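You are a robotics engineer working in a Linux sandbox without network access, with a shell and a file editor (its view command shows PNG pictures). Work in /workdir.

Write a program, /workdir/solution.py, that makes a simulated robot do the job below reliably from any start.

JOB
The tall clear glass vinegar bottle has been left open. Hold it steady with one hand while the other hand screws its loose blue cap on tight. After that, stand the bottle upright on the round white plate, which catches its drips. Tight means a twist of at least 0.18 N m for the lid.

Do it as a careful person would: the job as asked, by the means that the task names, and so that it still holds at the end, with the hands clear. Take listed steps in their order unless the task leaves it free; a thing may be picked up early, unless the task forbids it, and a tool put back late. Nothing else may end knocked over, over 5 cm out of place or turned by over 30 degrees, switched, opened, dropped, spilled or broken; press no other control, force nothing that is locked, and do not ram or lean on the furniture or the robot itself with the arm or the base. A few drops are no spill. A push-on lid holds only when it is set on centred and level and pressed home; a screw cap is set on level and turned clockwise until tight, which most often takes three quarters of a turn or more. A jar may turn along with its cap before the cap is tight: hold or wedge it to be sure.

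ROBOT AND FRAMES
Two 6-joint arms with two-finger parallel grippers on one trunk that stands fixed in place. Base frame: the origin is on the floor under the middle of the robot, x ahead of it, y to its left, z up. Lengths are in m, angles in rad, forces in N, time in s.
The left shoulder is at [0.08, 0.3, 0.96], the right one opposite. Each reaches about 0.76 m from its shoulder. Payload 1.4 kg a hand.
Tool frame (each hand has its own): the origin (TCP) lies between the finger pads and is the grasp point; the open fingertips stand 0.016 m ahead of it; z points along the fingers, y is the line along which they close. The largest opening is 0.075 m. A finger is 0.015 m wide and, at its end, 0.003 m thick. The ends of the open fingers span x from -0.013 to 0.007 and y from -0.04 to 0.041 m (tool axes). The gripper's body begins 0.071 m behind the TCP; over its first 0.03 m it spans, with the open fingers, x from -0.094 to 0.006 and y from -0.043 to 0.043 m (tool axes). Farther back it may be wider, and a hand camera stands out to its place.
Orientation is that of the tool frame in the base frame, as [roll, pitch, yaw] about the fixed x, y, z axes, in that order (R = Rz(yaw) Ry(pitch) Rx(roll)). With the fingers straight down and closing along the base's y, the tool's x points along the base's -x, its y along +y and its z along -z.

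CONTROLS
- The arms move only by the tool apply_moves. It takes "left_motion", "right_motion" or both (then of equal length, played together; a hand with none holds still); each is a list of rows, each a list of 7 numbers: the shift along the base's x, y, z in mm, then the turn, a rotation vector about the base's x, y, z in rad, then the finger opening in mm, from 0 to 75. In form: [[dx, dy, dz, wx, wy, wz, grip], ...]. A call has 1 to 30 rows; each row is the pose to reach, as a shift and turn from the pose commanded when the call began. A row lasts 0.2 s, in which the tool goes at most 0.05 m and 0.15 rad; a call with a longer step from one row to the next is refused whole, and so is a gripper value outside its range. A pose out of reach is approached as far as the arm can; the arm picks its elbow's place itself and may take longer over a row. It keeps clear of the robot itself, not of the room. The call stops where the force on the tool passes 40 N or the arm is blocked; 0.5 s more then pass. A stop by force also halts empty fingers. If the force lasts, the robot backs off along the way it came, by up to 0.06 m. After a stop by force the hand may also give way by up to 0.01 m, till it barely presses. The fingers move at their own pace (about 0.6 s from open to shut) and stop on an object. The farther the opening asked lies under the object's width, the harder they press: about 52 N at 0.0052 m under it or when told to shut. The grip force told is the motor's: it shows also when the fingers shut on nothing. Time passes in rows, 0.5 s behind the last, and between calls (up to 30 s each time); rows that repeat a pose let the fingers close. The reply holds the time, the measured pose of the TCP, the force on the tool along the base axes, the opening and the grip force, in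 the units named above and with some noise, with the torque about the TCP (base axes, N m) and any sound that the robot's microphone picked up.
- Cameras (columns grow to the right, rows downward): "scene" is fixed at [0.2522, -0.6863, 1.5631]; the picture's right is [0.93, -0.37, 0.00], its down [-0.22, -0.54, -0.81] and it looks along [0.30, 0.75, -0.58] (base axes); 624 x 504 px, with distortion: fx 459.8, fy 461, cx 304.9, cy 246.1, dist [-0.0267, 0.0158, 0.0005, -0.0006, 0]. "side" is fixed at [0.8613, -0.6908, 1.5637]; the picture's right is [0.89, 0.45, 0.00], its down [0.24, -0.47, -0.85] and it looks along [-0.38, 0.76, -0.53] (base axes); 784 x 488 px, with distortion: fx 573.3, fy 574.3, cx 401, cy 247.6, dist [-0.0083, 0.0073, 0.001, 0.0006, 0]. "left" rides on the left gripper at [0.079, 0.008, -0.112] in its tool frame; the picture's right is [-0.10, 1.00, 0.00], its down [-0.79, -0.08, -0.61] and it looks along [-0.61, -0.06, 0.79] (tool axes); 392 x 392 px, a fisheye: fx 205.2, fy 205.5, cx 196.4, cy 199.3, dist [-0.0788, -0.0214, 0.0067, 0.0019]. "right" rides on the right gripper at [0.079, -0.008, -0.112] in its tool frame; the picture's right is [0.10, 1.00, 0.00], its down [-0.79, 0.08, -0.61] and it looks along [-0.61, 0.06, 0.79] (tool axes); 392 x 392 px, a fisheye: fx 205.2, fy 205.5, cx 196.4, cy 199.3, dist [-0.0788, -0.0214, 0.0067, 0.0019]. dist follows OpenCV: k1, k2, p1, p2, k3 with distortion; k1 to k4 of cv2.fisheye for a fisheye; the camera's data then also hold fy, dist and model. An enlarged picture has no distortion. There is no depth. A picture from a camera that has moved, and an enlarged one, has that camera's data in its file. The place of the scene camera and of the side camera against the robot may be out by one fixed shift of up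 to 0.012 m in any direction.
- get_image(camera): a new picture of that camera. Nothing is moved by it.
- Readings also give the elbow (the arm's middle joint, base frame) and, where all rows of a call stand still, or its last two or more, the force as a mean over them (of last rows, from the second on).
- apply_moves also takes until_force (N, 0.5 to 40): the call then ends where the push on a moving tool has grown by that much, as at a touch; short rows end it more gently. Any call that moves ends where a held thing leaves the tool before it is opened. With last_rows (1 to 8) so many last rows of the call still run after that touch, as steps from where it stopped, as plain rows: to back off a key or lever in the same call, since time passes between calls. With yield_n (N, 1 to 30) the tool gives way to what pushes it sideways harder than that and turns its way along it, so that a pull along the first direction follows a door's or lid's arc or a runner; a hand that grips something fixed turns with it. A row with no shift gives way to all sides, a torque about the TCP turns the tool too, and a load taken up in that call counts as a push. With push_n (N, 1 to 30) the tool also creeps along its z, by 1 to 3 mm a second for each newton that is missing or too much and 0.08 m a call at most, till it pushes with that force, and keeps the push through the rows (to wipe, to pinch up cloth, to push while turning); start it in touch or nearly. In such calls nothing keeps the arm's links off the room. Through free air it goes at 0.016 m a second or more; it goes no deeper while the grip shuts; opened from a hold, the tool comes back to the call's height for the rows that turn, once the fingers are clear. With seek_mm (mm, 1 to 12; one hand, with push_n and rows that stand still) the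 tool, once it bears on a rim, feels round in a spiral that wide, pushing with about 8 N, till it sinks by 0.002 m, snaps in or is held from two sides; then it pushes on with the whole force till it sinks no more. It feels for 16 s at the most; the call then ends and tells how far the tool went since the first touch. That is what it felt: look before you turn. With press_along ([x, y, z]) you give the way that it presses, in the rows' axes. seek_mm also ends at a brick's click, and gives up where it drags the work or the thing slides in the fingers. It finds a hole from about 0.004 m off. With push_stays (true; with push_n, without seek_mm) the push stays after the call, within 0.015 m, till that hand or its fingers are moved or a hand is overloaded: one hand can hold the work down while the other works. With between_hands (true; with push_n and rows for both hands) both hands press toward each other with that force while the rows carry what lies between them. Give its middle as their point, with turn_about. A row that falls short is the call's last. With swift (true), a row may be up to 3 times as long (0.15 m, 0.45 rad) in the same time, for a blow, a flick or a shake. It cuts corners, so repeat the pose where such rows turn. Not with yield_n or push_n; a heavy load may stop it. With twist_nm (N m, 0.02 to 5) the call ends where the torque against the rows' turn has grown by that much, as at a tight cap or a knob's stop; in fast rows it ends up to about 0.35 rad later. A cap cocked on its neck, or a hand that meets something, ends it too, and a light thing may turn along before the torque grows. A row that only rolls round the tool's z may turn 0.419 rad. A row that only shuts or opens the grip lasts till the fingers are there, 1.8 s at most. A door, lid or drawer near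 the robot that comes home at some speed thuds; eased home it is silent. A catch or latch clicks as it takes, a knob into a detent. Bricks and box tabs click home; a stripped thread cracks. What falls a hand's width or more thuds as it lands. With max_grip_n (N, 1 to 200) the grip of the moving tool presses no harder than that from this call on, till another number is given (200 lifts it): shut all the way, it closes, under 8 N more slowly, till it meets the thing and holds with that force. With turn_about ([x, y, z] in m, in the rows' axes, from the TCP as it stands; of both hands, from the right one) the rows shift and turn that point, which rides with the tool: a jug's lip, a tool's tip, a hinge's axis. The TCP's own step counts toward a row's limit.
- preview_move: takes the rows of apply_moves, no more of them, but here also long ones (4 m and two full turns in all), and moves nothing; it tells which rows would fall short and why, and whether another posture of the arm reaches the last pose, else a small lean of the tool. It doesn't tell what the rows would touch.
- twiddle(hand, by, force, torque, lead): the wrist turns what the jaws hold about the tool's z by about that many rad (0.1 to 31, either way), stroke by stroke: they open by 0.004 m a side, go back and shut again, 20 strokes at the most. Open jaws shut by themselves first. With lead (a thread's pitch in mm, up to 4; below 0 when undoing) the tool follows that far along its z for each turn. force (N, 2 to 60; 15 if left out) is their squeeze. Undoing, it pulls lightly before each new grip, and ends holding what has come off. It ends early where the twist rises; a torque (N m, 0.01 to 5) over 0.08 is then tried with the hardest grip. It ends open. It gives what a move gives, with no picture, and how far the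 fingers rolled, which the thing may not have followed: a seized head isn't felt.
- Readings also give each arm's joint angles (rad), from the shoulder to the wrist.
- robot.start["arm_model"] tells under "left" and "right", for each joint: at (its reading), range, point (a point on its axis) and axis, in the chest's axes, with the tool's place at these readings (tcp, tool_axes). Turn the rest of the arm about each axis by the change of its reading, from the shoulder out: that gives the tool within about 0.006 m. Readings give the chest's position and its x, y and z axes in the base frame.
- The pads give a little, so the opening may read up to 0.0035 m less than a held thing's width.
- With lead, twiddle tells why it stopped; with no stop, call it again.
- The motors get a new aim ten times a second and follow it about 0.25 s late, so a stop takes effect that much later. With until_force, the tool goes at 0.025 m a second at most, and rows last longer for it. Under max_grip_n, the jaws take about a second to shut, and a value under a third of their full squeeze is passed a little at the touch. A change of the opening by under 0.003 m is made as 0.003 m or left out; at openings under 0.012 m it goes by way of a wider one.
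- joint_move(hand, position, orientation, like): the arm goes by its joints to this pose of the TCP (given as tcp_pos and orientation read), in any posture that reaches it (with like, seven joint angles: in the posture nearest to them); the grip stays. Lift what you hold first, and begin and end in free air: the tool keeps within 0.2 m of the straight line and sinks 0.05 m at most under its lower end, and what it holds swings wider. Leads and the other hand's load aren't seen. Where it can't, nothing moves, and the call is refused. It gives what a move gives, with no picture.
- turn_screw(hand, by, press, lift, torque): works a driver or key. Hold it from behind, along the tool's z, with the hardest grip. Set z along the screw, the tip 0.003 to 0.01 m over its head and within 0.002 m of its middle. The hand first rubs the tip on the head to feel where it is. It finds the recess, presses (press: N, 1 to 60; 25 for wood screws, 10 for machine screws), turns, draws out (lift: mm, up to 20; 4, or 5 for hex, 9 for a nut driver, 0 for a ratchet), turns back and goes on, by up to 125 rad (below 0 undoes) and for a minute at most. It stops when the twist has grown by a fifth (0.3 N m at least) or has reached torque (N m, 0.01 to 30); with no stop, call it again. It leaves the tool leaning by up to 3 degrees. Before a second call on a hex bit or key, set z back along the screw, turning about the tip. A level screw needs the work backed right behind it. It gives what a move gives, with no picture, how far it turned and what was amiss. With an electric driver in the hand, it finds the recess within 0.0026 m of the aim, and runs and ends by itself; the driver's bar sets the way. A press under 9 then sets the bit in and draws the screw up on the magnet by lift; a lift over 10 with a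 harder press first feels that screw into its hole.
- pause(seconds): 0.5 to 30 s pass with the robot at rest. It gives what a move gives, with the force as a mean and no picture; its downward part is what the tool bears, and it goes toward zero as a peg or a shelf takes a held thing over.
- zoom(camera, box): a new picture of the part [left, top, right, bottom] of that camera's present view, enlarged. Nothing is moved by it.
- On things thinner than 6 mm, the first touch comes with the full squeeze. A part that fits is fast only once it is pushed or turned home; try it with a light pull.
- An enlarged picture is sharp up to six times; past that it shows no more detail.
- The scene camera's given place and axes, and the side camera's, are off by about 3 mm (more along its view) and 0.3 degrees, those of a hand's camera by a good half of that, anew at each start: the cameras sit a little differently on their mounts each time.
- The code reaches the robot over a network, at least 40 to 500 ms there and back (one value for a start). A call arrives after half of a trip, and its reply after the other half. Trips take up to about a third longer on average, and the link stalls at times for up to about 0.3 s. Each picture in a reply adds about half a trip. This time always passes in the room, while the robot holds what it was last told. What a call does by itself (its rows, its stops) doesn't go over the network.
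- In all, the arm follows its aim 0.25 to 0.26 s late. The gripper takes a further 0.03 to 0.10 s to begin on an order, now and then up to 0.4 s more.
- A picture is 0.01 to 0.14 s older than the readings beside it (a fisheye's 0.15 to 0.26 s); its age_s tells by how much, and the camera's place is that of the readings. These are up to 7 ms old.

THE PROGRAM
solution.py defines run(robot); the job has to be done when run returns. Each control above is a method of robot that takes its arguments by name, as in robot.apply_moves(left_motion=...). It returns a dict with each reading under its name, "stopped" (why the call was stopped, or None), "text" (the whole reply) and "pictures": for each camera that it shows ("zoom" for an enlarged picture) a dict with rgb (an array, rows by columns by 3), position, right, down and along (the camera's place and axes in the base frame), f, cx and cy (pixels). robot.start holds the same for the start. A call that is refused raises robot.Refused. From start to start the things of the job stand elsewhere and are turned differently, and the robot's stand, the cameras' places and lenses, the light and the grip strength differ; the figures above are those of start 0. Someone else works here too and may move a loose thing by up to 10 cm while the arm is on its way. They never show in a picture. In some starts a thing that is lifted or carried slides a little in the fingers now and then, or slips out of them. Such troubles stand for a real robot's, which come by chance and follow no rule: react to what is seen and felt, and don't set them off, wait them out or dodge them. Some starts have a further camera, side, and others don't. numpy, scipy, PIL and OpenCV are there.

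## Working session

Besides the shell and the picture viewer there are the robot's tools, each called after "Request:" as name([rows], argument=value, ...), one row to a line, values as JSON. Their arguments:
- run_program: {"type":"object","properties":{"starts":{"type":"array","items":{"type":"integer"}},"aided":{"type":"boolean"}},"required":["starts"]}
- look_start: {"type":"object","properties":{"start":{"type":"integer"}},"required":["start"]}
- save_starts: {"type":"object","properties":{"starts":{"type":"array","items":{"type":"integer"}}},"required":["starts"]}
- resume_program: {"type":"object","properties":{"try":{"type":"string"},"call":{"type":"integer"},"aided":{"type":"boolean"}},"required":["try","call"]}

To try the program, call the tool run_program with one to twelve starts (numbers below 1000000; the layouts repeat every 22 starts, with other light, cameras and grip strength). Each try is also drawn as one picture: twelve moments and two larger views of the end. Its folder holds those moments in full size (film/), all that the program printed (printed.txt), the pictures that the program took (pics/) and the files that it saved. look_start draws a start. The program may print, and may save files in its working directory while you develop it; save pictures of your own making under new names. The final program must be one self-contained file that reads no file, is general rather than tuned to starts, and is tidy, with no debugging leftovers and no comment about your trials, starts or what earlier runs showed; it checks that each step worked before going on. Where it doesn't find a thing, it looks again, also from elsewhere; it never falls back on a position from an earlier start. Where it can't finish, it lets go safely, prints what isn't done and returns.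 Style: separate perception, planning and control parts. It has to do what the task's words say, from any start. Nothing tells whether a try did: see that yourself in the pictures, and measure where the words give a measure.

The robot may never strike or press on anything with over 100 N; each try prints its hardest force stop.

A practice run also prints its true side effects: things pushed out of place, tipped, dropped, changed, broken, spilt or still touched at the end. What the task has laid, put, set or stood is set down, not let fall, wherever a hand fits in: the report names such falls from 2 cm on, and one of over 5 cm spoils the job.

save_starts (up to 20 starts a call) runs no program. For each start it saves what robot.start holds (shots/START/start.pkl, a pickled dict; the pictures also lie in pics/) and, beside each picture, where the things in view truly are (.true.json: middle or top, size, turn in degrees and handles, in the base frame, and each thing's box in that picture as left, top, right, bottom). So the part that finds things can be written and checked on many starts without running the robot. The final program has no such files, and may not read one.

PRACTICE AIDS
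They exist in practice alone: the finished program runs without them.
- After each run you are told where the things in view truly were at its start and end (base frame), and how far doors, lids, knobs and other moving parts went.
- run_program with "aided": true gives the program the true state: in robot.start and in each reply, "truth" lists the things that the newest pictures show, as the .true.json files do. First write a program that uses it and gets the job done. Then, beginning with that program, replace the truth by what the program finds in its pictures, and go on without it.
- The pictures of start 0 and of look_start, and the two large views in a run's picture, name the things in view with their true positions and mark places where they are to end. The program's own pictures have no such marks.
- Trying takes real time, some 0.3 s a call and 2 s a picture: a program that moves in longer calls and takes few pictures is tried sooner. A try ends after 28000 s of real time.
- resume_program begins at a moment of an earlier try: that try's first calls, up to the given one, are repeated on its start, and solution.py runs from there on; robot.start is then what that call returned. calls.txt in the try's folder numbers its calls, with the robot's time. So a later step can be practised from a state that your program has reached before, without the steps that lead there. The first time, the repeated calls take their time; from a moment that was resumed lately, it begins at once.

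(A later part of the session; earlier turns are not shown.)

```bash
cd /workdir; ls runs/023_start80 runs/025_start88; ls dev; cat runs/023_start88/log.txt | grep -v "learn misfit" | cut -c1-220 | sed -n 1,200p
```

```text
runs/023_start80:
calls.txt
film
film.png
log.pkl
log.txt
moves.txt
pics
printed.txt
solution.py

runs/025_start88:
calls.txt
film
film.png
log.pkl
log.txt
moves.txt
pics
printed.txt
solution.py
arm.py
build.sh
c1.py
c2.py
c3.py
c4.py
c5.py
c6.py
c7.py
c8.py
data.py
e1.py
e2.py
e3.py
e4.py
e5.py
e6.py
e7.py
e8.py
e_job_draft.py
exp_block.py
fitx.py
harness.py
kin.py
load.py
m.png
mont.py
perc.py
r1.py
r2.py
r3.py
r4.py
sheet.py
sheet0.png
sheet12.png
sheet24.png
show.py
spots.py
sum.py
survey.py
t0.py
t1.py
t2.py
t3.py
xlib.py
z.png
[2 0s] find scene plate [0.619  0.2638 0.9098] lean [0.3 0.3] q 0.68 off [-21.  243.8  -0.2] err [-11.    1.8  -0.2]
[4 0s] find scene bottle [ 0.5966 -0.008   0.9101] lean [0.5 0.6] q 0.83 off [-43.4 -28.    0.1] err [-10.4   1.    0.1]
[6 0s] find scene cap [ 0.6308 -0.1772  0.9117] lean [0.  0.1] q 1.00 off [  -9.2 -197.2    1.7] err [-9.2  2.8  1.7]
[8 0s] find side plate [0.6281 0.2604 0.9142] lean [-0.1  0.2] q 0.82 off [-11.9 240.4   4.2] err [-1.9 -1.6  4.2]
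[10 0s] find side bottle [ 0.6044 -0.0121  0.915 ] lean [0.  0.4] q 0.83 off [-35.6 -32.1   5. ] err [-2.6 -3.1  5. ]
[12 0s] find side cap [ 0.6384 -0.18    0.9147] lean [-0.2  0.1] q 1.00 off [  -1.6 -200.     4.7] err [-1.6 -0.   4.7]
[20 20s] ready 0.9124480563114168 0.5200000000000002 {'plate': array([0.6239, 0.2617, 0.9124]), 'bottle': array([ 0.6006, -0.01  ,  0.9124]), 'cap': array([ 0.6344, -0.1781,  0.9124])} [array([ 4.1, -1.7,  2.1]), array([
[21 20s] find scene cap [ 0.635  -0.1787  0.9134] lean [0.1 0.1] q 1.00 off [ 0.5 -0.6  0.9] err [-5.   1.3  3.4]
[23 20s] find right cap [ 0.6428 -0.1865  0.9086] lean [-0.2 -0.3] q 1.00 off [ 7.5 -8.3 -3.8] err [ 2.8 -6.5 -1.4]
[26 26s] find right cap [ 0.6383 -0.1749  0.912 ] lean [-0.9 -0.6] q 0.97 off [1.8 3.7 0.1] err [-1.7  5.1  2. ]
[29 29s] find right cap [ 0.6369 -0.1754  0.9117] lean [-0.8 -0.5] q 0.89 off [0.2 2.1 0.4] err [-3.1  4.6  1.7]
[29 29s] steep 16.0 46.0 [ 0.571  -0.28    0.9112] bias [ 1.   2.1 -0. ]
[33 39s] pinch 0.0306 20.3
[40 48s] find right cap [ 0.5681 -0.2805  0.911 ] lean [-0.6 -0.3] q 0.91 off [-2.9 -0.5 -0.1] err [-2.9  0.5  1. ]
[41 48s] find scene bottle [ 0.6003 -0.0106  0.9134] lean [0.4 0.5] q 0.83 off [-0.3 -0.6  1. ] err [-6.7 -1.6  3.4]
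[42 48s] find scene plate [0.6228 0.2618 0.9123] lean [0.3 0.2] q 0.88 off [-1.1  0.  -0.2] err [-7.2 -0.2  2.3]
[45 55s] find left bottle [ 0.6071 -0.0071  0.9181] lean [-0.7 -1.1] q 0.88 off [6.4 2.5 5.7] err [0.1 1.9 8.1]
[47 58s] find left bottle [ 0.6012 -0.0097  0.9153] lean [ 0.4 -0.2] q 0.81 off [-0.5  1.   1.3] err [-5.8 -0.7  5.3]
[49 60s] find left bottle [ 0.6019 -0.0103  0.9154] lean [0.1 0.1] q 0.71 off [-0.1  0.4  0.6] err [-5.1 -1.3  5.4]
[51 63s] bottle in hand [-2.3 -1.1 31.5] [-1.5  1.7] 0.9 foot [ 0.6009 -0.0096  0.9149] true [ 0.607 -0.009  0.91 ] 0
[53 66s] bottle in hand [ 1.6  0.2 -2.6] [-1.3  1.7] 0.9 foot [ 0.6015 -0.0095  0.9148] true [ 0.607 -0.009  0.91 ] 0
[55 69s] bottle in hand [ 2.  -0.1 -2.9] [-1.2  1.7] 0.88 foot [ 0.6018 -0.0095  0.9147] true [ 0.607 -0.009  0.91 ] 0
[55 69s] clasp -50.0 84.0 0.0634 51.7 tilt 83.9273643306981 2.1039653180601476 bias [ 1.4 -0.5  0. ]
[58 73s] find right cap [ 0.57   -0.2775  0.9096] lean [2.4 0.1] q 0.82 off [ 0.2  2.8 -1.7] err [-1.   3.5 -0.4]
[61 80s] pinch 0.0304 19.9
[63 82s] in hand [12.1  0.8 -2.3] 85.1 [-0.2  0.2] 0.79 0.0304
[65 87s] ring 0.91
[67 92s] ring 0.89
[67 92s] in hand [12.2  0.9 -1.6] 85.2 [-1.2  0.5] 0.86 0.0304
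[67 92s]   cap - mouth [12.   4.5 15.8] true [13.  5. 16.] 0 0
[70 95s] ring 0.87
[70 95s] in hand [12.2  0.8 -1.8] 85.2 [0.2 0.3] 0.78 0.0304
[70 95s]   cap - mouth [ 0.5 -0.1  3.7] true [ 2. -1.  3.] 1 0
[73 99s] ring 0.83
[73 99s] in hand [12.   0.8 -1.3] 85.3 [-1.2 -0.1] 0.76 0.0304
[73 99s]   cap - mouth [1.5 0.7 0.3] true [ 2.  0. -0.] 1 0
[73 99s] RIM
[77 104s] ring 0.81
[77 104s] in hand [12.4  1.  -1.7] 85.6 [0.3 0.6] 0.78 0.0304
[77 104s]   cap - mouth [0.1 0.1 1.8] true [ 1. -1.  1.] 1 0
[80 108s] ring 0.87
[80 108s] in hand [12.   1.1 -2. ] 85.7 [0.2 0.7] 0.8 0.0304
[80 108s]   cap - mouth [-1.6 -0.   4.2] true [-1. -1.  4.] 1 0
[83 111s] ring 0.85
[83 111s] in hand [12.3  0.7 -2.1] 85.7 [-0.1  0.6] 0.78 0.0304
[83 111s]   cap - mouth [-0.9 -0.1  4.9] true [0. 0. 5.] 1 0
[86 115s] ring 0.71
[86 115s] in hand [12.   0.8 -2.1] 85.3 [-0.2  0.3] 0.72 0.0304
[86 115s]   cap - mouth [  0.    0.  -11.6] true [  0.   0. -11.] 0 0
[92 125s] stroke 48 [0.   0.07 0.08 0.08 0.1  0.08 0.06] 0.08 -0.03 0.0304
[95 130s] capped neck 0.85
[95 130s] regrip [-0.8  1.5 -1.7] 0.002745639765801065 [0.3 0.2] -75.0
[96 134s] pinch 0.0299 30.1
[102 143s] stroke 48 [0.   0.04 0.09 0.08 0.08 0.1  0.08] 0.11 -0.06 0.0299
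[105 148s] capped neck 0.9
[105 148s] regrip [-1.  -0.8 -0. ] 0.002007402985736255 [ 0.2 -0.2] -122.0
[106 151s] pinch 0.0303 31.2
[112 160s] stroke 48 [0.   0.04 0.07 0.12 0.08 0.04 0.04] 0.09 0.01 0.0303
[115 166s] capped neck 0.9
[115 166s] regrip [-1.  -1.   0.8] 0.00162945000735063 [0.1 0.4] -170.0
[116 170s] pinch 0.0304 31.0
[122 179s] stroke 48 [0.   0.04 0.04 0.04 0.06 0.11 0.08] 0.07 -0.1 0.0304
[125 184s] capped neck 0.88
[125 184s] regrip [-1.3 -1.1  1.3] 0.00110430987261851 [ 0.1 -0.4] 143.0
[126 188s] pinch 0.0304 30.5
[132 197s] stroke 48 [0.   0.12 0.06 0.08 0.1  0.08 0.04] 0.11 0.02 0.0304
[135 202s] capped neck 0.86
[135 202s] regrip [-1.7 -1.3  1. ] 0.0007105273743735123 [-0.1  0.5] 95.0
[136 206s] pinch 0.0303 30.9
[143 215s] stroke 36 [0.   0.1  0.12 0.27 0.28 0.31 0.29 0.65] 0.75 -0.55 0.0303
[146 220s] capped neck 0.86
[146 220s] regrip [ 0.  -2.3  0.4] 0.0004790642567180576 [-0.2  0.9] 64.0
[150 229s] find scene cap NONE
[151 229s] find side cap [ 0.5945 -0.0245  1.1421] lean [-0.1 -0.2] q 0.59 off [ -7.1 -16.8  11.6] err [-14.5 -17.5  13.1]
[151 229s] aligned [2.8 3.2 0. ] True
[152 229s] find scene plate NONE
[153 229s] find side plate NONE
[158 229s] find scene plate NONE
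[163 229s] find side plate NONE
[163 229s] plate [0.6255 0.2647 0.9147] [ -22.6 -273.    -0.7]
[164 229s] bottle in hand [ 1.7 -0.4 -3. ] [-1.4  1.8] 0.9 foot [ 0.6026 -0.0084  0.9142] true [ 0.609 -0.008  0.91 ] 0
[165 241s] STOPPED stopped in row 8 (left hand): the held thing left the tool; the commanded pose is now the measured one | 0.0304 52.3 0.0563 0.2  position: [0.0001, 0.0001, 0.96] / chest axes: [[1.0, 0.0, 0.0], [0.0, 1
[165 241s] SETBACK File "solution.py", line 1278, in hover
    self.move(self.placing(foot, heading), self.pivot, self.weight * UP, [risen],
    ~~~~~~~~~^^^^^^^^^^^^^^^^^^^^^^^^^^^^^^^^^^^^^^^^^^^^^^^^^^^^^^^^^^^^^^^^^^^^
              speed=0.07, turning=0.25, ease=True, free=False)
              ^^^^^^^^^^^^^^^^^^^^^^^^^^^^^^^^^^^^^^^^^^^^^^^^
  File "solution.py", line 1076, in move
    raise (Blocked if "blocked" in stopped else Setback)(f"the {self.side} hand {stopped}")
<run_path>.Setback: the left hand stopped in row 8 (left hand): the held thing left the tool; the commanded pose is now the measured one

[171 253s] find scene bottle [ 0.5958 -0.0079  0.9146] lean [0.4 0.4] q 0.81 off [-4.3  1.3  2.1] err [-7.2 -2.9  4.6]
[173 257s] find left bottle [ 0.5982 -0.0079  0.9157] lean [ 0.  -0.2] q 0.73 off [-1.3 -5.1  0.7] err [-4.8 -2.9  5.7]
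[175 259s] find left bottle [ 0.5991 -0.0056  0.9153] lean [ 0.1 -0. ] q 0.71 off [-0.4 -0.4  0.2] err [-3.9 -0.6  5.3]
[177 262s] find left bottle [ 0.5992 -0.0059  0.9152] lean [-0.2  0.3] q 0.70 off [-0.3 -0.5  0. ] err [-3.8 -0.9  5.2]
[179 264s] bottle in hand [-2.5  1.4 30.5] [-1.4  1.7] 0.89 foot [ 0.598  -0.0048  0.9148] true [ 0.603 -0.005  0.91 ] 0
[181 267s] bottle in hand [ 1.9  0.5 -4.4] [-1.3  1.7] 0.89 foot [ 0.5983 -0.0047  0.9143] true [ 0.603 -0.005  0.91 ] 0
[183 270s] bottle in hand [ 2.  -0.4 -4.7] [-1.3  1.5] 0.87 foot [ 0.5979 -0.0052  0.9145] true [ 0.603 -0.006  0.91 ] 0
[183 270s] clasp -50.0 84.0 0.0634 51.8 tilt 84.17659934676333 1.9750437068463356 bias [2.  0.8 0. ]
[184 270s] find scene cap NONE
[185 270s] find side cap NONE
[185 270s] aligned [2.  0.8 0. ] False
[186 270s] find scene plate NONE
[187 270s] find side plate NONE
[192 270s] find scene plate NONE
[197 270s] find side plate NONE
[197 270s] plate [0.6248 0.2623 0.9145] [ -26.8 -267.5    0. ]
[198 270s] bottle in hand [ 2.  -0.5 -4.5] [-1.3  1.5] 0.88 foot [ 0.598  -0.0054  0.9145] true [ 0.603 -0.006  0.91 ] 0
[199 283s] carry [ 0.2  0.5 -6.9] 4.0 lead [ 2.5 -2.7 48.5] [ 3.  -2.8 50.8] 8.4
[200 283s] bottle in hand [ 1.8 -0.2 -4.6] [-0.5  1.2] 0.89 foot [ 0.5984 -0.0046  0.9424] true [ 0.603 -0.006  0.935] 1
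[201 286s] carry [ 1.1  0.5 -3.5] 4.4 lead [ 1.5 -2.7 50. ] [ 1.9 -2.8 52.3] 8.9
[202 286s] bottle in hand [ 2.3 -1.2 -4.1] [-1.   1.5] 0.87 foot [ 0.5986 -0.0058  0.945 ] true [ 0.603 -0.007  0.938] 1
[203 289s] STOPPED stopped in row 8 (left hand): the held thing left the tool; the commanded pose is now the measured one | 0.0274 51.8 0.0563 0.0  position: [0.0001, 0.0001, 0.96] / chest axes: [[1.0, 0.0, 0.0], [0.0, 1
[203 289s] SETBACK File "solution.py", line 1278, in hover
    self.move(self.placing(foot, heading), self.pivot, self.weight * UP, [risen],
    ~~~~~~~~~^^^^^^^^^^^^^^^^^^^^^^^^^^^^^^^^^^^^^^^^^^^^^^^^^^^^^^^^^^^^^^^^^^^^
              speed=0.07, turning=0.25, ease=True, free=False)
              ^^^^^^^^^^^^^^^^^^^^^^^^^^^^^^^^^^^^^^^^^^^^^^^^
  File "solution.py", line 1076, in move
    raise (Blocked if "blocked" in stopped else Setback)(f"the {self.side} hand {stopped}")
<run_path>.Setback: the left hand stopped in row 8 (left hand): the held thing left the tool; the commanded pose is now the measured one

[209 300s] find scene bottle NONE
[210 300s] find side bottle [0.6137 0.0358 0.9245] lean [-0.2 -0.2] q 0.80 off [16.9 41.7 12. ] err [-11.3 -12.2  14.5]
[213 307s] find left bottle [0.6225 0.0494 0.9152] lean [-0.3 -0.2] q 0.70 off [1.4 0.  0.2] err [-2.5  1.4  5.2]
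[215 310s] find left bottle [0.6209 0.0488 0.914 ] lean [ 0.1 -0.1] q 0.71 off [-0.6 -0.4 -0.9] err [-4.1  0.8  4. ]
[217 312s] find left bottle [0.6214 0.0478 0.9145] lean [-0.1  0.3] q 0.70 off [-0.  -1.  -0.5] err [-3.6 -0.2  4.5]
[220 316s] bottle in hand [-5.3 -1.  30.1] [-1.7  1.7] 0.89 foot [0.6202 0.0491 0.915 ] true [0.625 0.048 0.91 ] 0
[223 320s] bottle in hand [ 2.3 -0.7 -4.5] [-1.3  1.5] 0.91 foot [0.6202 0.0489 0.9141] true [0.625 0.048 0.91 ] 0
[225 324s] bottle in hand [ 0.2 -0.1 -3.7] [-1.4  1.6] 0.9 foot [0.6205 0.0488 0.9141] true [0.625 0.048 0.91 ] 0
[225 324s] clasp -46.0 84.0 0.0634 52.1 tilt 83.65319139209916 2.115312886815616 bias [ 2.  -0.2  0. ]
[226 324s] find scene cap [0.6167 0.041  1.1365] lean [-0.1  0.1] q 0.68 off [-1.9 -7.9  5.4] err [-8.3 -7.   7.5]
[226 324s] aligned [0.9 1.2 0. ] True
[227 324s] find scene plate NONE
[228 324s] find side plate NONE
[233 324s] find scene plate NONE
[238 324s] find side plate NONE
[238 324s] plate [0.6236 0.2628 0.9141] [  -3.1 -214.     0. ]
[239 324s] bottle in hand [ 0.1 -0.1 -3.5] [-1.4  1.5] 0.91 foot [0.6206 0.0487 0.9141] true [0.625 0.048 0.91 ] 0
[240 336s] STOPPED stopped in row 8 (left hand): the held thing left the tool; the commanded pose is now the measured one | 0.0286 52.2 0.0563 0.0  position: [0.0001, 0.0001, 0.96] / chest axes: [[1.0, 0.0, 0.0], [0.0, 1
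[240 336s] SETBACK File "solution.py", line 1278, in hover
    self.move(self.placing(foot, heading), self.pivot, self.weight * UP, [risen],
    ~~~~~~~~~^^^^^^^^^^^^^^^^^^^^^^^^^^^^^^^^^^^^^^^^^^^^^^^^^^^^^^^^^^^^^^^^^^^^
              speed=0.07, turning=0.25, ease=True, free=False)
              ^^^^^^^^^^^^^^^^^^^^^^^^^^^^^^^^^^^^^^^^^^^^^^^^
  File "solution.py", line 1076, in move
    raise (Blocked if "blocked" in stopped else Setback)(f"the {self.side} hand {stopped}")
<run_path>.Setback: the left hand stopped in row 8 (left hand): the held thing left the tool; the commanded pose is now the measured one

[246 347s] find scene bottle [0.6231 0.0453 0.9187] lean [ 0.2 -0. ] q 0.80 off [ 3.9 -3.4  6.3] err [-8.9 -5.7  8.7]
[248 351s] find left bottle [0.6283 0.0508 0.9152] lean [-0.  -0.1] q 0.72 off [ 1.4 -2.1  0.4] err [-3.7 -0.2  5.2]
[250 354s] find left bottle [0.628  0.0521 0.9146] lean [ 0.1 -0.2] q 0.75 off [ 0.3  0.4 -0.3] err [-4.   1.1  4.6]
[252 356s] find left bottle [0.6285 0.0514 0.9147] lean [-0.2  0.4] q 0.70 off [ 0.5 -0.3 -0.2] err [-3.5  0.4  4.7]
[254 359s] bottle in hand [-4.3 -1.9 31. ] [-1.5  1.5] 0.89 foot [0.6272 0.0526 0.9144] true [0.632 0.051 0.91 ] 0
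[257 363s] bottle in hand [ 2.1 -0.4 -5. ] [-1.3  1.4] 0.86 foot [0.6277 0.0534 0.9148] true [0.632 0.051 0.91 ] 0
[259 366s] bottle in hand [ 1.6 -0.6 -5.3] [-1.4  1.5] 0.88 foot [0.6273 0.0538 0.9149] true [0.632 0.051 0.91 ] 0
[259 366s] clasp -46.0 84.0 0.0634 52.1 tilt 84.18597353468228 2.0461523026430513 bias [1.9 0.6 0. ]
[260 366s] find scene cap [0.6243 0.0463 1.135 ] lean [-0.1  0.1] q 0.65 off [-1.1 -7.   3.8] err [-7.7 -4.7  7. ]
[260 366s] aligned [0.8 2.9 0. ] True
[261 366s] find scene plate NONE
[262 366s] find side plate NONE
[267 366s] find scene plate NONE
[272 366s] find side plate NONE
[272 366s] plate [0.6236 0.2644 0.9149] [   3.7 -210.6    0. ]
[273 366s] bottle in hand [ 1.7 -0.5 -5.3] [-1.4  1.6] 0.86 foot [0.6273 0.0539 0.9148] true [0.632 0.051 0.91 ] 0
[274 378s] STOPPED stopped in row 9 (left hand): the held thing left the tool; the commanded pose is now the measured one | 0.0281 51.6 0.0563 0.1 on: [0.0001, 0.0001, 0.96] / chest axes: [[1.0, 0.0, 0.0], [0.0, 1.0, -0.
[274 378s] SETBACK File "solution.py", line 1278, in hover
    self.move(self.placing(foot, heading), self.pivot, self.weight * UP, [risen],
    ~~~~~~~~~^^^^^^^^^^^^^^^^^^^^^^^^^^^^^^^^^^^^^^^^^^^^^^^^^^^^^^^^^^^^^^^^^^^^
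              speed=0.07, turning=0.25, ease=True, free=False)
              ^^^^^^^^^^^^^^^^^^^^^^^^^^^^^^^^^^^^^^^^^^^^^^^^
  File "solution.py", line 1076, in move
    raise (Blocked if "blocked" in stopped else Setback)(f"the {self.side} hand {stopped}")
<run_path>.Setback: the left hand stopped in row 9 (left hand): the held thing left the tool; the commanded pose is now the measured one

[280 390s] find scene bottle [0.6295 0.0503 0.9188] lean [ 0.3 -0.2] q 0.74 off [ 3.5 -1.4  6.3] err [-9.5 -5.7  8.8]
[282 393s] find left bottle [0.6354 0.0544 0.9151] lean [-0.   0.1] q 0.72 off [ 2.  -5.2  0.3] err [-3.6 -1.6  5.1]
[284 396s] find left bottle [0.6347 0.0572 0.9145] lean [ 0.2 -0.1] q 0.76 off [ 0.   0.1 -0.4] err [-4.3  1.2  4.5]
[286 398s] find left bottle [0.6356 0.0566 0.9149] lean [-0.2  0.2] q 0.74 off [ 0.6 -0.5 -0. ] err [-3.4  0.6  4.9]
[288 401s] bottle in hand [-4.   1.1 30.9] [-1.5  1.5] 0.91 foot [0.6342 0.0577 0.9146] true [0.639 0.056 0.91 ] 0
[290 403s] bottle in hand [ 1.3  0.2 -3.9] [-1.5  1.5] 0.91 foot [0.6344 0.0575 0.9143] true [0.639 0.056 0.91 ] 0
[292 407s] bottle in hand [ 1.4 -0.3 -3.8] [-1.4  1.4] 0.9 foot [0.6343 0.0573 0.9143] true [0.639 0.056 0.91 ] 0
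[292 407s] clasp -42.0 84.0 0.0638 52.0 tilt 83.87511459804942 1.9723288993613437 bias [2.5 0.3 0. ]
[293 407s] find scene cap NONE
[294 407s] find side cap [0.6276 0.0449 1.1401] lean [-0.2  0. ] q 0.68 off [ -4.3 -12.1   8.9] err [-11.4 -11.1  11.1]
[294 407s] aligned [2.1 1.8 0. ] True
[295 407s] find scene plate NONE
[296 407s] find side plate NONE
[301 407s] find scene plate NONE
[306 407s] find side plate NONE
[306 407s] plate [0.6249 0.2633 0.9143] [   9.4 -206.     0. ]
[307 407s] bottle in hand [ 1.4 -0.2 -3.6] [-1.4  1.4] 0.9 foot [0.6345 0.0572 0.9143] true [0.639 0.056 0.91 ] 0
[308 418s] STOPPED stopped in row 7 (left hand): the held thing left the tool; the commanded pose is now the measured one | 0.0306 22.3 0.0563 0.1  position: [0.0001, 0.0001, 0.96] / chest axes: [[1.0, 0.0, 0.0], [0.0, 1
[308 418s] SETBACK File "solution.py", line 1278, in hover
    self.move(self.placing(foot, heading), self.pivot, self.weight * UP, [risen],
    ~~~~~~~~~^^^^^^^^^^^^^^^^^^^^^^^^^^^^^^^^^^^^^^^^^^^^^^^^^^^^^^^^^^^^^^^^^^^^
              speed=0.07, turning=0.25, ease=True, free=False)
              ^^^^^^^^^^^^^^^^^^^^^^^^^^^^^^^^^^^^^^^^^^^^^^^^
  File "solution.py", line 1076, in move
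    raise (Blocked if "blocked" in stopped else Setback)(f"the {self.side} hand {stopped}")
```

```bash
cd /workdir; cat src/*.py > /tmp/cur.py; diff <(sed '/development harness/,$d' runs/023_start80/solution.py) /tmp/cur.py | cut -c1-200
```

```text
659c659,660
<     def joints(self, tool):
---
>     def joints(self, tool, least_elbow=0.0):
>         """The joint angles for a pose.  One that is too far is approached as nearly as `least_elbow` allows."""
669c670
<         elbow = np.arccos(np.clip((out * out + up * up - a * a - b * b) / (2 * a * b), -1, 1))
---
>         elbow = np.arccos(np.clip((out * out + up * up - a * a - b * b) / (2 * a * b), -1, np.cos(least_elbow)))
711c712
< BOTTLE_GRIP_HEIGHT, CAP_GRIP_HEIGHT = 0.115, 0.012
---
> CAP_GRIP_HEIGHT = 0.012
715c716
< HOLDING_HEADING, HOLDING_TILT = -50, 84                           # leave room for the screwing hand
---
> HOLDING_HEADING, HOLDING_TILT = -50, 75                           # leave room for the screwing hand
739a741,750
> def camera_drop(tilt):
>     """How far below the TCP a hand's camera reaches."""
>     return CAMERA_SIZE - (tool_axes(0, tilt) @ CAMERA_SPOT)[2]
> 
> 
> def bottle_grip(bottle, heading, tilt):
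>     """As low on the bottle as the camera allows, so that the bottle may slide a good way and still be held."""
>     return grip_on(bottle, camera_drop(tilt) + 0.018, heading, tilt)
> 
> 
757,758c768
<         camera_drop = CAMERA_SIZE - (tool_axes(0, tilt) @ CAMERA_SPOT)[2]
<         height = max(tip_drop + 0.003, camera_drop + 0.002)
---
>         height = max(tip_drop + 0.003, camera_drop(tilt) + 0.002)
776c786
<             grip = grip_on(bottle, BOTTLE_GRIP_HEIGHT, heading, tilt)
---
>             grip = bottle_grip(bottle, heading, tilt)
826c836
<     return arm.slack([grip_on(bottle, BOTTLE_GRIP_HEIGHT + rise, heading, HOLDING_TILT) for rise in (0, 0.035)])
---
>     return arm.slack([bottle_grip(bottle + rise * UP, heading, HOLDING_TILT) for rise in (0, 0.035)])
842c852
<             grip = grip_on(spot, BOTTLE_GRIP_HEIGHT, HOLDING_HEADING, HOLDING_TILT)
---
>             grip = bottle_grip(spot, HOLDING_HEADING, HOLDING_TILT)
863c873
<         grip = grip_on(place, BOTTLE_GRIP_HEIGHT, turned_to, tilt)
---
>         grip = bottle_grip(place, turned_to, tilt)
999c1009
<         return self.linkage.joints(tool) - self.calibration.offsets
---
>         return self.linkage.joints(tool, least_elbow=0.19) - self.calibration.offsets
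1207c1217
<     PIVOT_HEIGHT = BOTTLE_GRIP_HEIGHT
---
>     PIVOT_HEIGHT = 0.09
1225c1235
<         say("bottle in hand", mm(self.pose.local(sighting.pose.at(BOTTLE_GRIP_HEIGHT))), dg(sighting.pose.axis[:2]), round(sighting.support, 2), "foot", sighting.pose.foot(BOTTLE_GRIP_HEIGHT), "true
---
>         say("bottle in hand", mm(self.pose.local(sighting.pose.at(self.PIVOT_HEIGHT))), dg(sighting.pose.axis[:2]), round(sighting.support, 2), "foot", sighting.pose.foot(self.PIVOT_HEIGHT), "true",
1254c1264
<             grip = grip_on(bottle.foot(self.PIVOT_HEIGHT), BOTTLE_GRIP_HEIGHT, self.heading, tilt)
---
>             grip = bottle_grip(bottle.foot(self.PIVOT_HEIGHT), self.heading, tilt)
1485,1486c1495,1496
<         grip = grip_on(self.calibration.foot, BOTTLE_HEIGHT + 0.04, self.heading - STROKE, LEVEL_TILT)
<         self.move(backed_off(grip, 0.065, 0.0), rest=1)
---
>         grip = grip_on(self.calibration.foot, BOTTLE_HEIGHT + 0.04, self.heading - STROKE / 2, LEVEL_TILT)
>         self.move(backed_off(grip, 0.055, 0.0), rest=1)
1492d1501
<         foot = bottle.foot(RING_HEIGHT)
1494,1495c1503,1521
<         say("  cap - mouth", mm(self.held_foot - foot - BOTTLE_HEIGHT * UP), "true", None if not TRUTH else mm(true_foot("cap") - true_foot("bottle") - BOTTLE_HEIGHT * UP), TRUTH.get("lid", {}).get(
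<         return foot + BOTTLE_HEIGHT * UP
---
>         mouth = bottle.foot(RING_HEIGHT) + BOTTLE_HEIGHT * UP
>         say("  cap - mouth", mm(self.held_foot - mouth), "true", None if not TRUTH else mm(true_foot("cap") - true_foot("bottle") - BOTTLE_HEIGHT * UP), TRUTH.get("lid", {}).get("tilt"), TRUTH.get("
>         return mouth
> 
>     def centre_cap(self, mouth, allowance):
>         """Bring the cap to just over the mouth, staying the higher the farther aside it is.  Gives the mouth."""
>         for step in range(7):
>             aside = length((self.held_foot - mouth - allowance) * FLAT)
>             above = self.held_foot[2] - mouth[2]
>             if step and above < 0.007 and aside < 0.0008 + 0.0002 * max(step - 2, 0):
>                 return mouth
>             height = np.clip(0.8 * aside, 0.004, 0.025)
>             risen = [self.pose.shifted((height - above) * UP)] if aside > 0.004 and above < 0.004 else []
>             goal = self.placing(mouth + allowance + height * UP, self.heading)
>             self.move(goal, self.pivot, via=risen, speed=0.03, rest=1)
>             if length(self.pose.place(self.pivot) - goal.place(self.pivot)) > 0.0008:
>                 self.move(goal, self.pivot, speed=0.03, rest=1)
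>             mouth = self.aim_cap(0.006)
>         raise Setback("the cap does not come over the bottle's mouth")
1500,1501c1526
<         above = self.placing(mouth + 0.025 * UP, self.heading - STROKE)
<         self.move(self.placing(mouth + 0.014 * UP, self.heading), self.pivot, via=[above], rest=1)
---
>         self.move(self.placing(mouth + 0.024 * UP, self.heading), self.pivot, speed=0.06, rest=1)
1504,1509c1529
<             for _ in range(3):
<                 self.settle(self.placing(mouth + allowance + 0.004 * UP, self.heading), 0.0008, 2, self.pivot,
<                             speed=0.03, rest=1)
<                 mouth = self.aim_cap(0.006)
<                 if length((self.held_foot - mouth - allowance) * FLAT) < 0.0008:
<                     break
---
>             mouth = self.centre_cap(mouth, allowance)
1513c1533,1534
<             if self.held_foot[2] < mouth[2] - 0.006:
---
>             miss = self.held_foot - mouth
>             if miss[2] < -0.006 and length(miss * FLAT) < 0.003:
1517,1518c1538,1539
<             allowance = np.clip(allowance - 0.5 * (self.held_foot - mouth) * FLAT, -0.0015, 0.0015)
<             self.move(self.pose.shifted(0.008 * UP), force=ZERO, speed=0.03, free=False)
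---
>             allowance = np.clip(allowance - 0.5 * miss * FLAT, -0.0015, 0.0015)
>             self.move(self.pose.shifted((0.007 - miss[2]) * UP), force=ZERO, speed=0.03, free=False)
1757,1758d1777
< 
< 
```

```bash
cd /workdir; for s in 72 77 87 88; do echo == $s; grep -v "learn misfit" runs/025_start$s/log.txt | grep -E "bottle in hand|STOPPED|Setback:|clasp|carry|down|final" | cut -c1-200 | head -50; done
```

```text
== 72
[61 48s] bottle in hand [-17.5  -0.7  28.6] [-0.8  0.8] 0.71 foot [ 0.6635 -0.0878  0.9127] true [ 0.65  -0.084  0.91 ] 0
[63 50s] bottle in hand [ -9.   -3.9 -13.7] [ 1.7 -2.2] 0.78 foot [ 0.656  -0.0868  0.9159] true [ 0.65  -0.084  0.91 ] 0
[67 55s] bottle in hand [ -9.9  -0.4 -11. ] [-1.2  1.1] 0.8 foot [ 0.6579 -0.0887  0.9145] true [ 0.649 -0.085  0.91 ] 0
[67 55s] clasp -38.0 75.0 0.0631 50.2 tilt 74.73704497032762 1.6483447345477913 bias [  8.5 -11.6   0. ]
[68 55s] bottle in hand [ -9.7  -0.5 -10.7] [-1.6  1.5] 0.8 foot [ 0.6581 -0.0889  0.9142] true [ 0.649 -0.085  0.91 ] 0
[69 58s] carry [ 0.1 -0.2  0.8] 4.0 lead [ 3.8 -4.9 48.1] [  0.3 -11.2  50.6] 7.9
[70 58s] bottle in hand [ -9.5  -0.9 -10.5] [-1.6  1.5] 0.85 foot [ 0.658  -0.0896  0.9301] true [ 0.65  -0.085  0.924] 0
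[71 61s] carry [ 0.  -0.1 -4.9] 4.0 lead [ 6.1 -2.  49. ] [ 2.5 -7.9 51.5] 7.4
[72 61s] bottle in hand [ -9.8  -1.3 -10.5] [-0.9  1.1] 0.81 foot [ 0.6413 -0.0655  0.925 ] true [ 0.632 -0.062  0.919] 1
[75 64s] bottle in hand [-10.   -1.1 -10.5] [-0.7  1.3] 0.81 foot [ 0.6431 -0.0664  0.9133] true [ 0.634 -0.062  0.91 ] 1
[75 64s] down [ 1.8 -1.  -1.3]
[77 66s] bottle in hand [ -9.    0.5 -11.5] [-1.9  1.5] 0.8 foot [ 0.6434 -0.0648  0.9126] true [ 0.633 -0.061  0.91 ] 0
[80 69s] bottle in hand [-14.3   2.   -8. ] [-2.   2.1] 0.76 foot [ 0.6442 -0.0642  0.9138] true [ 0.633 -0.061  0.91 ] 0
[84 73s] bottle in hand [-10.8  -0.1  -6.7] [-1.4  2.3] 0.74 foot [ 0.6442 -0.0649  0.9125] true [ 0.634 -0.06   0.91 ] 0
[84 73s] clasp -50 75 0.0636 49.7 tilt 74.7176925018831 2.5 bias [  8.5 -11.6   0. ]
[173 194s] bottle in hand [-10.9  -0.3  -7.4] [-1.3  2.2] 0.74 foot [ 0.6429 -0.0653  0.9122] true [ 0.633 -0.06   0.91 ] 0
[174 198s] carry [ 0.4  1.4 -2.2] 4.2 lead [ 3.7 -4.6 53.1] [ -0.  -10.5  55.6] 7.9
[175 198s] bottle in hand [-10.   -0.3  -8.3] [-1.8  2. ] 0.82 foot [ 0.6426 -0.063   0.9461] true [ 0.634 -0.056  0.941] 0
[176 202s] carry [1.5 2.3 0.9] 4.4 lead [ 4.7 -1.5 49.4] [ 2.9 -8.  51.9] 7.4
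[177 202s] bottle in hand [ -8.8  -2.3 -16.4] [ 0.2 -0.8] 0.76 foot [0.6945 0.1269 0.9508] true [0.687 0.128 0.945] 1
[187 208s] bottle in hand [ -0.5  -0.7 -28.6] [ 1.4 -1.7] 0.69 foot [0.6837 0.1356 0.9151] true [0.686 0.129 0.915] 3
[187 208s] down [-10.8   8.8  -5.4]
[189 210s] bottle in hand [-13.1  -0.3  -5.7] [0.4 0.2] 0.78 foot [0.7045 0.122  0.9231] true [0.691 0.127 0.916] 1
[194 217s] final bottle [ 0.6 -2.4  0. ]
== 77
[52 57s] bottle in hand [-18.1  -0.3  28.2] [-1.4  0.8] 0.95 foot [ 0.6496 -0.0303  0.9143] true [ 0.655 -0.024  0.91 ] 0
[54 59s] bottle in hand [-8.8  0.4 -6.2] [-1.4  1. ] 0.89 foot [ 0.6499 -0.0304  0.9143] true [ 0.655 -0.024  0.91 ] 0
[56 62s] bottle in hand [-9.1 -1.3 -6.1] [-1.5  0.9] 0.83 foot [ 0.6493 -0.0312  0.9144] true [ 0.654 -0.025  0.91 ] 0
[56 62s] clasp -42.0 75.0 0.0643 49.9 tilt 74.68261374846038 1.6654547267260256 bias [-1.1 -1.5  0. ]
[57 62s] bottle in hand [-9.  -1.3 -6.1] [-1.4  0.8] 0.86 foot [ 0.6493 -0.0312  0.9143] true [ 0.654 -0.025  0.91 ] 0
[58 66s] carry [-0.2  0.5 -6.2] 4.0 lead [ 5.6 -6.1 51.7] [ 8.5 -4.4 55.1] 9.8
[59 66s] bottle in hand [-9.2 -1.7 -6.1] [-1.1  0.4] 0.86 foot [ 0.6488 -0.031   0.9233] true [ 0.654 -0.025  0.916] 1
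[60 69s] carry [ 0.2 -1.1 -2.3] 4.3 lead [ 5.4 -4.8 52.2] [ 8.2 -3.2 55.6] 9.7
[61 69s] bottle in hand [-9.1 -1.1 -6.3] [-1.6  0.6] 0.83 foot [ 0.6498 -0.0318  0.927 ] true [ 0.654 -0.026  0.92 ] 0
[62 72s] carry [ 1.  -0.  -0.4] 4.5 lead [ 5.4 -6.1 47.7] [ 8.7 -4.8 50.9] 9.8
[63 72s] bottle in hand [-9.4 -1.  -6.6] [-2.   0.9] 0.86 foot [ 0.6028 -0.0348  0.9294] true [ 0.607 -0.029  0.922] 0
[66 76s] bottle in hand [-9.1 -1.1 -6.5] [-1.3  0.9] 0.89 foot [ 0.6021 -0.0361  0.9142] true [ 0.607 -0.03   0.91 ] 0
[66 76s] down [-0.7 -1.3 -0.2]
[68 79s] bottle in hand [-8.4 -1.3 -6.6] [-1.3  1. ] 0.88 foot [ 0.6019 -0.0361  0.9141] true [ 0.607 -0.03   0.91 ] 0
[71 82s] bottle in hand [-12.1  -0.8  -7.2] [-1.4  1. ] 0.89 foot [ 0.6018 -0.0365  0.915 ] true [ 0.607 -0.03   0.91 ] 0
[73 85s] bottle in hand [-12.   -1.5  -7.3] [-1.3  0.9] 0.89 foot [ 0.6014 -0.0365  0.9147] true [ 0.607 -0.031  0.91 ] 0
[73 85s] clasp -50 75 0.0642 50.3 tilt 75.20590367144882 1.5080527457321011 bias [-1.1 -1.5  0. ]
[165 228s] bottle in hand [-12.   -1.6  -7.7] [-1.3  1. ] 0.88 foot [ 0.5992 -0.0354  0.9142] true [ 0.605 -0.029  0.91 ] 0
[166 233s] carry [ 3.2 -4.2 30.7] 4.5 lead [ 2.2 -0.3 17.9] [ 5.2  1.1 21.3] 5.7
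[167 233s] bottle in hand [-15.3 -18.3  48.1] [-1.4  2.7] 0.39 foot [ 0.6251 -0.0926  0.9716] true [ 0.605 -0.03   0.91 ] 1
  File "solution.py", line 1308, in carry
    self.held = self.pose.relative(self.see_bottle(self.pose.carry(self.held)))
<run_path>.Setback: the bottle is not between the fingers
[174 237s] bottle in hand [ -6.8   7.6 -34.5] [-3.9  4.4] 0.17 foot [ 0.592  -0.0125  0.9801] true [ 0.604 -0.03   0.91 ] 1
  File "solution.py", line 1304, in carry
    self.held = self.pose.relative(self.see_bottle(self.pose.carry(self.held)))
<run_path>.Setback: the bottle is not between the fingers
[181 243s] bottle in hand [-12.3 -15.5  34. ] [-2.3  3.5] 0.33 foot [ 0.618  -0.0796  0.9717] true [ 0.604 -0.03   0.91 ] 1
  File "solution.py", line 1304, in carry
    self.held = self.pose.relative(self.see_bottle(self.pose.carry(self.held)))
<run_path>.Setback: the bottle is not between the fingers
[188 249s] bottle in hand [-11.9 -15.1  32.3] [-1.9  3.1] 0.34 foot [ 0.6173 -0.0779  0.9716] true [ 0.604 -0.03   0.91 ] 1
  File "solution.py", line 1304, in carry
    self.held = self.pose.relative(self.see_bottle(self.pose.carry(self.held)))
<run_path>.Setback: the bottle is not between the fingers
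[195 255s] bottle in hand [-45.3  -2.3 -19. ] [-4.4  3.1] 0.17 foot [ 0.5976 -0.0368  1.0145] true [ 0.604 -0.03   0.91 ] 1
  File "solution.py", line 1304, in carry
    self.held = self.pose.relative(self.see_bottle(self.pose.carry(self.held)))
<run_path>.Setback: the bottle is not between the fingers
[202 261s] bottle in hand [-14.5 -18.3  51.8] [-4.2  5.4] 0.29 foot [ 0.6271 -0.0951  0.9704] true [ 0.604 -0.03   0.91 ] 1
  File "solution.py", line 1304, in carry
    self.held = self.pose.relative(self.see_bottle(self.pose.carry(self.held)))
<run_path>.Setback: the bottle is not between the fingers
[209 267s] bottle in hand [-12.  -15.4  33.5] [-2.2  3.4] 0.33 foot [ 0.6176 -0.079   0.9715] true [ 0.604 -0.03   0.91 ] 1
  File "solution.py", line 1304, in carry
    self.held = self.pose.relative(self.see_bottle(self.pose.carry(self.held)))
<run_path>.Setback: the bottle is not between the fingers
[216 273s] bottle in hand [-13.4 -16.   35.7] [-2.6  3.8] 0.3 foot [ 0.6186 -0.0812  0.9724] true [ 0.604 -0.03   0.91 ] 1
  File "solution.py", line 1304, in carry
    self.held = self.pose.relative(self.see_bottle(self.pose.carry(self.held)))
== 87
[57 50s] bottle in hand [-18.6  -0.9  29. ] [-0.8  1.5] 1.0 foot [ 0.625  -0.0907  0.917 ] true [ 0.628 -0.092  0.91 ] 0
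[59 52s] bottle in hand [-8.6 -0.6 -5.6] [-1.1  1.8] 0.78 foot [ 0.6254 -0.0916  0.9164] true [ 0.628 -0.092  0.91 ] 0
[61 55s] bottle in hand [-11.8  -2.6  30.8] [-0.2  0.5] 0.83 foot [ 0.6473 -0.1203  0.9105] true [ 0.628 -0.092  0.91 ] 0
[61 55s] clasp -50.0 75.0 0.0636 56.7 tilt 74.96056954281858 0.4992067253388228 bias [-8.6  1.9  0. ]
[62 55s] bottle in hand [-11.5  -2.8  30.7] [ 0.3 -0.4] 0.83 foot [ 0.6471 -0.1203  0.9102] true [ 0.628 -0.092  0.91 ] 0
[63 58s] carry [ 1.1 -0.1 -5.4] 4.0 lead [ 2.3 -5.2 50.3] [ -2.4 -10.5  58.2] 9.0
[64 58s] bottle in hand [-11.2  -3.   31.3] [-0.1 -0.3] 0.8 foot [ 0.6484 -0.1209  0.9197] true [ 0.628 -0.093  0.916] 0
[65 60s] carry [ 0.5 -1.8 -5.2] 4.3 lead [ 4.1 -2.1 54.1] [-0.6 -7.3 62. ] 9.3
[66 60s] bottle in hand [-11.3  -2.9  30.5] [-0.4 -0.3] 0.78 foot [ 0.6472 -0.1215  0.9206] true [ 0.627 -0.094  0.916] 1
[67 63s] carry [ 3.2  0.2 -0.4] 4.6 lead [ 4.3 -1.8 49.9] [-0.2 -7.1 57.5] 9.1
[68 63s] bottle in hand [-10.7  -3.7  29.3] [-1.   0.4] 0.79 foot [ 0.6281 -0.0793  0.9248] true [ 0.607 -0.054  0.919] 2
[71 67s] bottle in hand [-10.5  -4.2  29.7] [0.1 0.3] 0.81 foot [ 0.6284 -0.0797  0.9111] true [ 0.609 -0.053  0.91 ] 2
[71 67s] down [ 0.3 -0.4  0.6]
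[73 69s] bottle in hand [-11.3  -5.3  32.2] [-0.1 -0. ] 0.81 foot [ 0.6297 -0.082   0.9111] true [ 0.61  -0.056  0.91 ] 0
[76 72s] bottle in hand [-33.   13.   37.9] [ 2.9 -0.1] 0.62 foot [ 0.6706 -0.1113  0.9224] true [ 0.621 -0.074  0.907] 10
[80 78s] bottle in hand [-33.2  -2.3  37.7] [ 2.1 -0.7] 0.7 foot [ 0.6673 -0.1141  0.9243] true [ 0.629 -0.07   0.907] 11
[80 78s] clasp -50 75 0.0609 57.0 tilt 75.06209287587805 -1.872798742815334 bias [-8.6  1.9  0. ]
[192 232s] bottle in hand [-34.   -2.   37.8] [ 1.8 -0.5] 0.69 foot [ 0.6672 -0.1132  0.9236] true [ 0.629 -0.068  0.907] 11
[193 236s] carry [2.1 0.4 4. ] 4.6 lead [ 3.9 -3.9 45.8] [-0.8 -9.2 53.8] 8.8
[194 236s] bottle in hand [-33.7  -3.5  38.4] [ 0.9 -0.5] 0.64 foot [ 0.6686 -0.1142  0.9485] true [ 0.632 -0.066  0.928] 11
[195 243s] carry [1.  2.9 0.8] 4.4 lead [ 5.1 -1.4 30.5] [ 3.2 -7.4 38.2] 7.6
[196 243s] bottle in hand [-33.4  -8.   37.3] [ 1.6 -2. ] 0.59 foot [0.6829 0.2513 0.9458] true [0.644 0.292 0.93 ] 11
[199 243s] bottle in hand [-33.   -6.1  37.2] [ 2.2 -2. ] 0.61 foot [0.6839 0.2529 0.9454] true [0.644 0.292 0.93 ] 11
[200 247s] carry [-0.1 -0.6 -0.4] 4.3 lead [ 7.  -2.  39.3] [ 5.1 -8.4 46.8] 8.4
[201 247s] bottle in hand [-33.5  -3.5  37.4] [1.8 0.2] 0.61 foot [0.7203 0.2188 0.945 ] true [0.671 0.248 0.926] 10
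[206 252s] bottle in hand [-33.5  -8.   37. ] [ 1.4 -0.8] 0.81 foot [0.7215 0.2162 0.9295] true [0.675 0.248 0.913] 10
[206 252s] down [ 1.2 -2.6 13. ]
    job.carry_on()
  File "solution.py", line 1745, in carry_on
    left.set_down(PLATE_FLOOR)
  File "solution.py", line 1319, in set_down
<run_path>.Setback: something is in the bottle's way
[213 258s] bottle in hand [-33.4  -7.5  37.6] [ 1.6 -0.5] 0.79 foot [0.723  0.2157 0.9291] true [0.676 0.248 0.913] 10
[213 258s] down [ 1.5 -0.4 12.6]
    job.carry_on()
  File "solution.py", line 1745, in carry_on
    left.set_down(PLATE_FLOOR)
  File "solution.py", line 1319, in set_down
<run_path>.Setback: something is in the bottle's way
[220 265s] bottle in hand [-33.4  -7.4  36.9] [ 1.7 -0.7] 0.79 foot [0.7222 0.216  0.9289] true [0.676 0.247 0.913] 10
[220 265s] down [-0.8  0.5 12.4]
    job.carry_on()
  File "solution.py", line 1745, in carry_on
    left.set_down(PLATE_FLOOR)
  File "solution.py", line 1319, in set_down
<run_path>.Setback: something is in the bottle's way
[227 272s] bottle in hand [-33.1  -7.3  37.1] [ 1.8 -0.6] 0.79 foot [0.7237 0.2149 0.9291] true [0.677 0.247 0.913] 10
[227 272s] down [ 1.3 -1.2 12.6]
    job.carry_on()
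  File "solution.py", line 1745, in carry_on
== 88
[54 65s] bottle in hand [-16.9  -1.1  28.1] [-1.2  0.9] 0.88 foot [ 0.6007 -0.0098  0.9129] true [ 0.607 -0.009  0.91 ] 0
[56 67s] bottle in hand [-8.3  0.5 -5.4] [-1.2  1.2] 0.86 foot [ 0.6009 -0.0097  0.9125] true [ 0.607 -0.009  0.91 ] 0
[58 71s] bottle in hand [-8.7 -0.4 -5.5] [-1.1  1.1] 0.81 foot [ 0.6006 -0.0107  0.9127] true [ 0.607 -0.01   0.91 ] 0
[58 71s] clasp -50.0 75.0 0.0632 51.7 tilt 74.91509227225019 1.5526737377368676 bias [-0.6  1.   0. ]
[159 219s] bottle in hand [-8.7 -0.6 -5.7] [-1.2  1.6] 0.82 foot [ 0.6007 -0.0108  0.9121] true [ 0.607 -0.01   0.91 ] 0
[160 232s] carry [ 3.8 -2.9 36. ] 4.0 lead [ 1.2 -1.3  3.8] [ 3.4 -0.9  8.5] 2.7
[161 232s] bottle in hand [ 0.5 -0.1 -6.2] [ 1.2 -0.5] 0.31 foot [ 0.6038 -0.0115  0.9742] true [ 0.606 -0.009  0.909] 1
  File "solution.py", line 1308, in carry
    self.held = self.pose.relative(self.see_bottle(self.pose.carry(self.held)))
<run_path>.Setback: the bottle is not between the fingers
[178 236s] bottle in hand [  9.1  -0.  -10.7] [-1.8  3.7] 0.29 foot [ 0.6004 -0.0065  0.9668] true [ 0.606 -0.009  0.91 ] 1
  File "solution.py", line 1304, in carry
    self.held = self.pose.relative(self.see_bottle(self.pose.carry(self.held)))
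<run_path>.Setback: the bottle is not between the fingers
[195 248s] bottle in hand [ -0.8   0.2 -11.8] [-2.3  3.6] 0.26 foot [ 0.6008 -0.0072  0.9767] true [ 0.606 -0.009  0.91 ] 1
  File "solution.py", line 1304, in carry
    self.held = self.pose.relative(self.see_bottle(self.pose.carry(self.held)))
<run_path>.Setback: the bottle is not between the fingers
[212 261s] bottle in hand [ 0.5  0.1 -6.5] [ 1.1 -0.4] 0.27 foot [ 0.6041 -0.0112  0.9744] true [ 0.606 -0.009  0.91 ] 1
  File "solution.py", line 1304, in carry
    self.held = self.pose.relative(self.see_bottle(self.pose.carry(self.held)))
<run_path>.Setback: the bottle is not between the fingers
[229 273s] bottle in hand [ -4.  -14.5  27.4] [-2.5  4.4] 0.35 foot [ 0.6149 -0.0468  0.9721] true [ 0.606 -0.009  0.91 ] 1
  File "solution.py", line 1304, in carry
    self.held = self.pose.relative(self.see_bottle(self.pose.carry(self.held)))
<run_path>.Setback: the bottle is not between the fingers
[246 286s] bottle in hand [-1.6 -3.  -3.9] [-3.1  4.3] 0.28 foot [ 0.6036 -0.0155  0.976 ] true [ 0.606 -0.009  0.91 ] 1
  File "solution.py", line 1304, in carry
    self.held = self.pose.relative(self.see_bottle(self.pose.carry(self.held)))
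<run_path>.Setback: the bottle is not between the fingers
[263 298s] bottle in hand [ 1.   0.5 -6. ] [ 1.6 -1. ] 0.29 foot [ 0.6046 -0.0116  0.9739] true [ 0.606 -0.009  0.91 ] 1
  File "solution.py", line 1304, in carry
    self.held = self.pose.relative(self.see_bottle(self.pose.carry(self.held)))
<run_path>.Setback: the bottle is not between the fingers
[280 310s] bottle in hand [  9.4   0.4 -10.8] [-1.8  3.8] 0.29 foot [ 0.6009 -0.0067  0.9667] true [ 0.606 -0.009  0.91 ] 1
  File "solution.py", line 1304, in carry
    self.held = self.pose.relative(self.see_bottle(self.pose.carry(self.held)))
<run_path>.Setback: the bottle is not between the fingers
[283 322s] bottle in hand [  9.3   0.3 -10.8] [-1.9  3.8] 0.28 foot [ 0.601  -0.0069  0.9667] true [ 0.606 -0.009  0.91 ] 1
```

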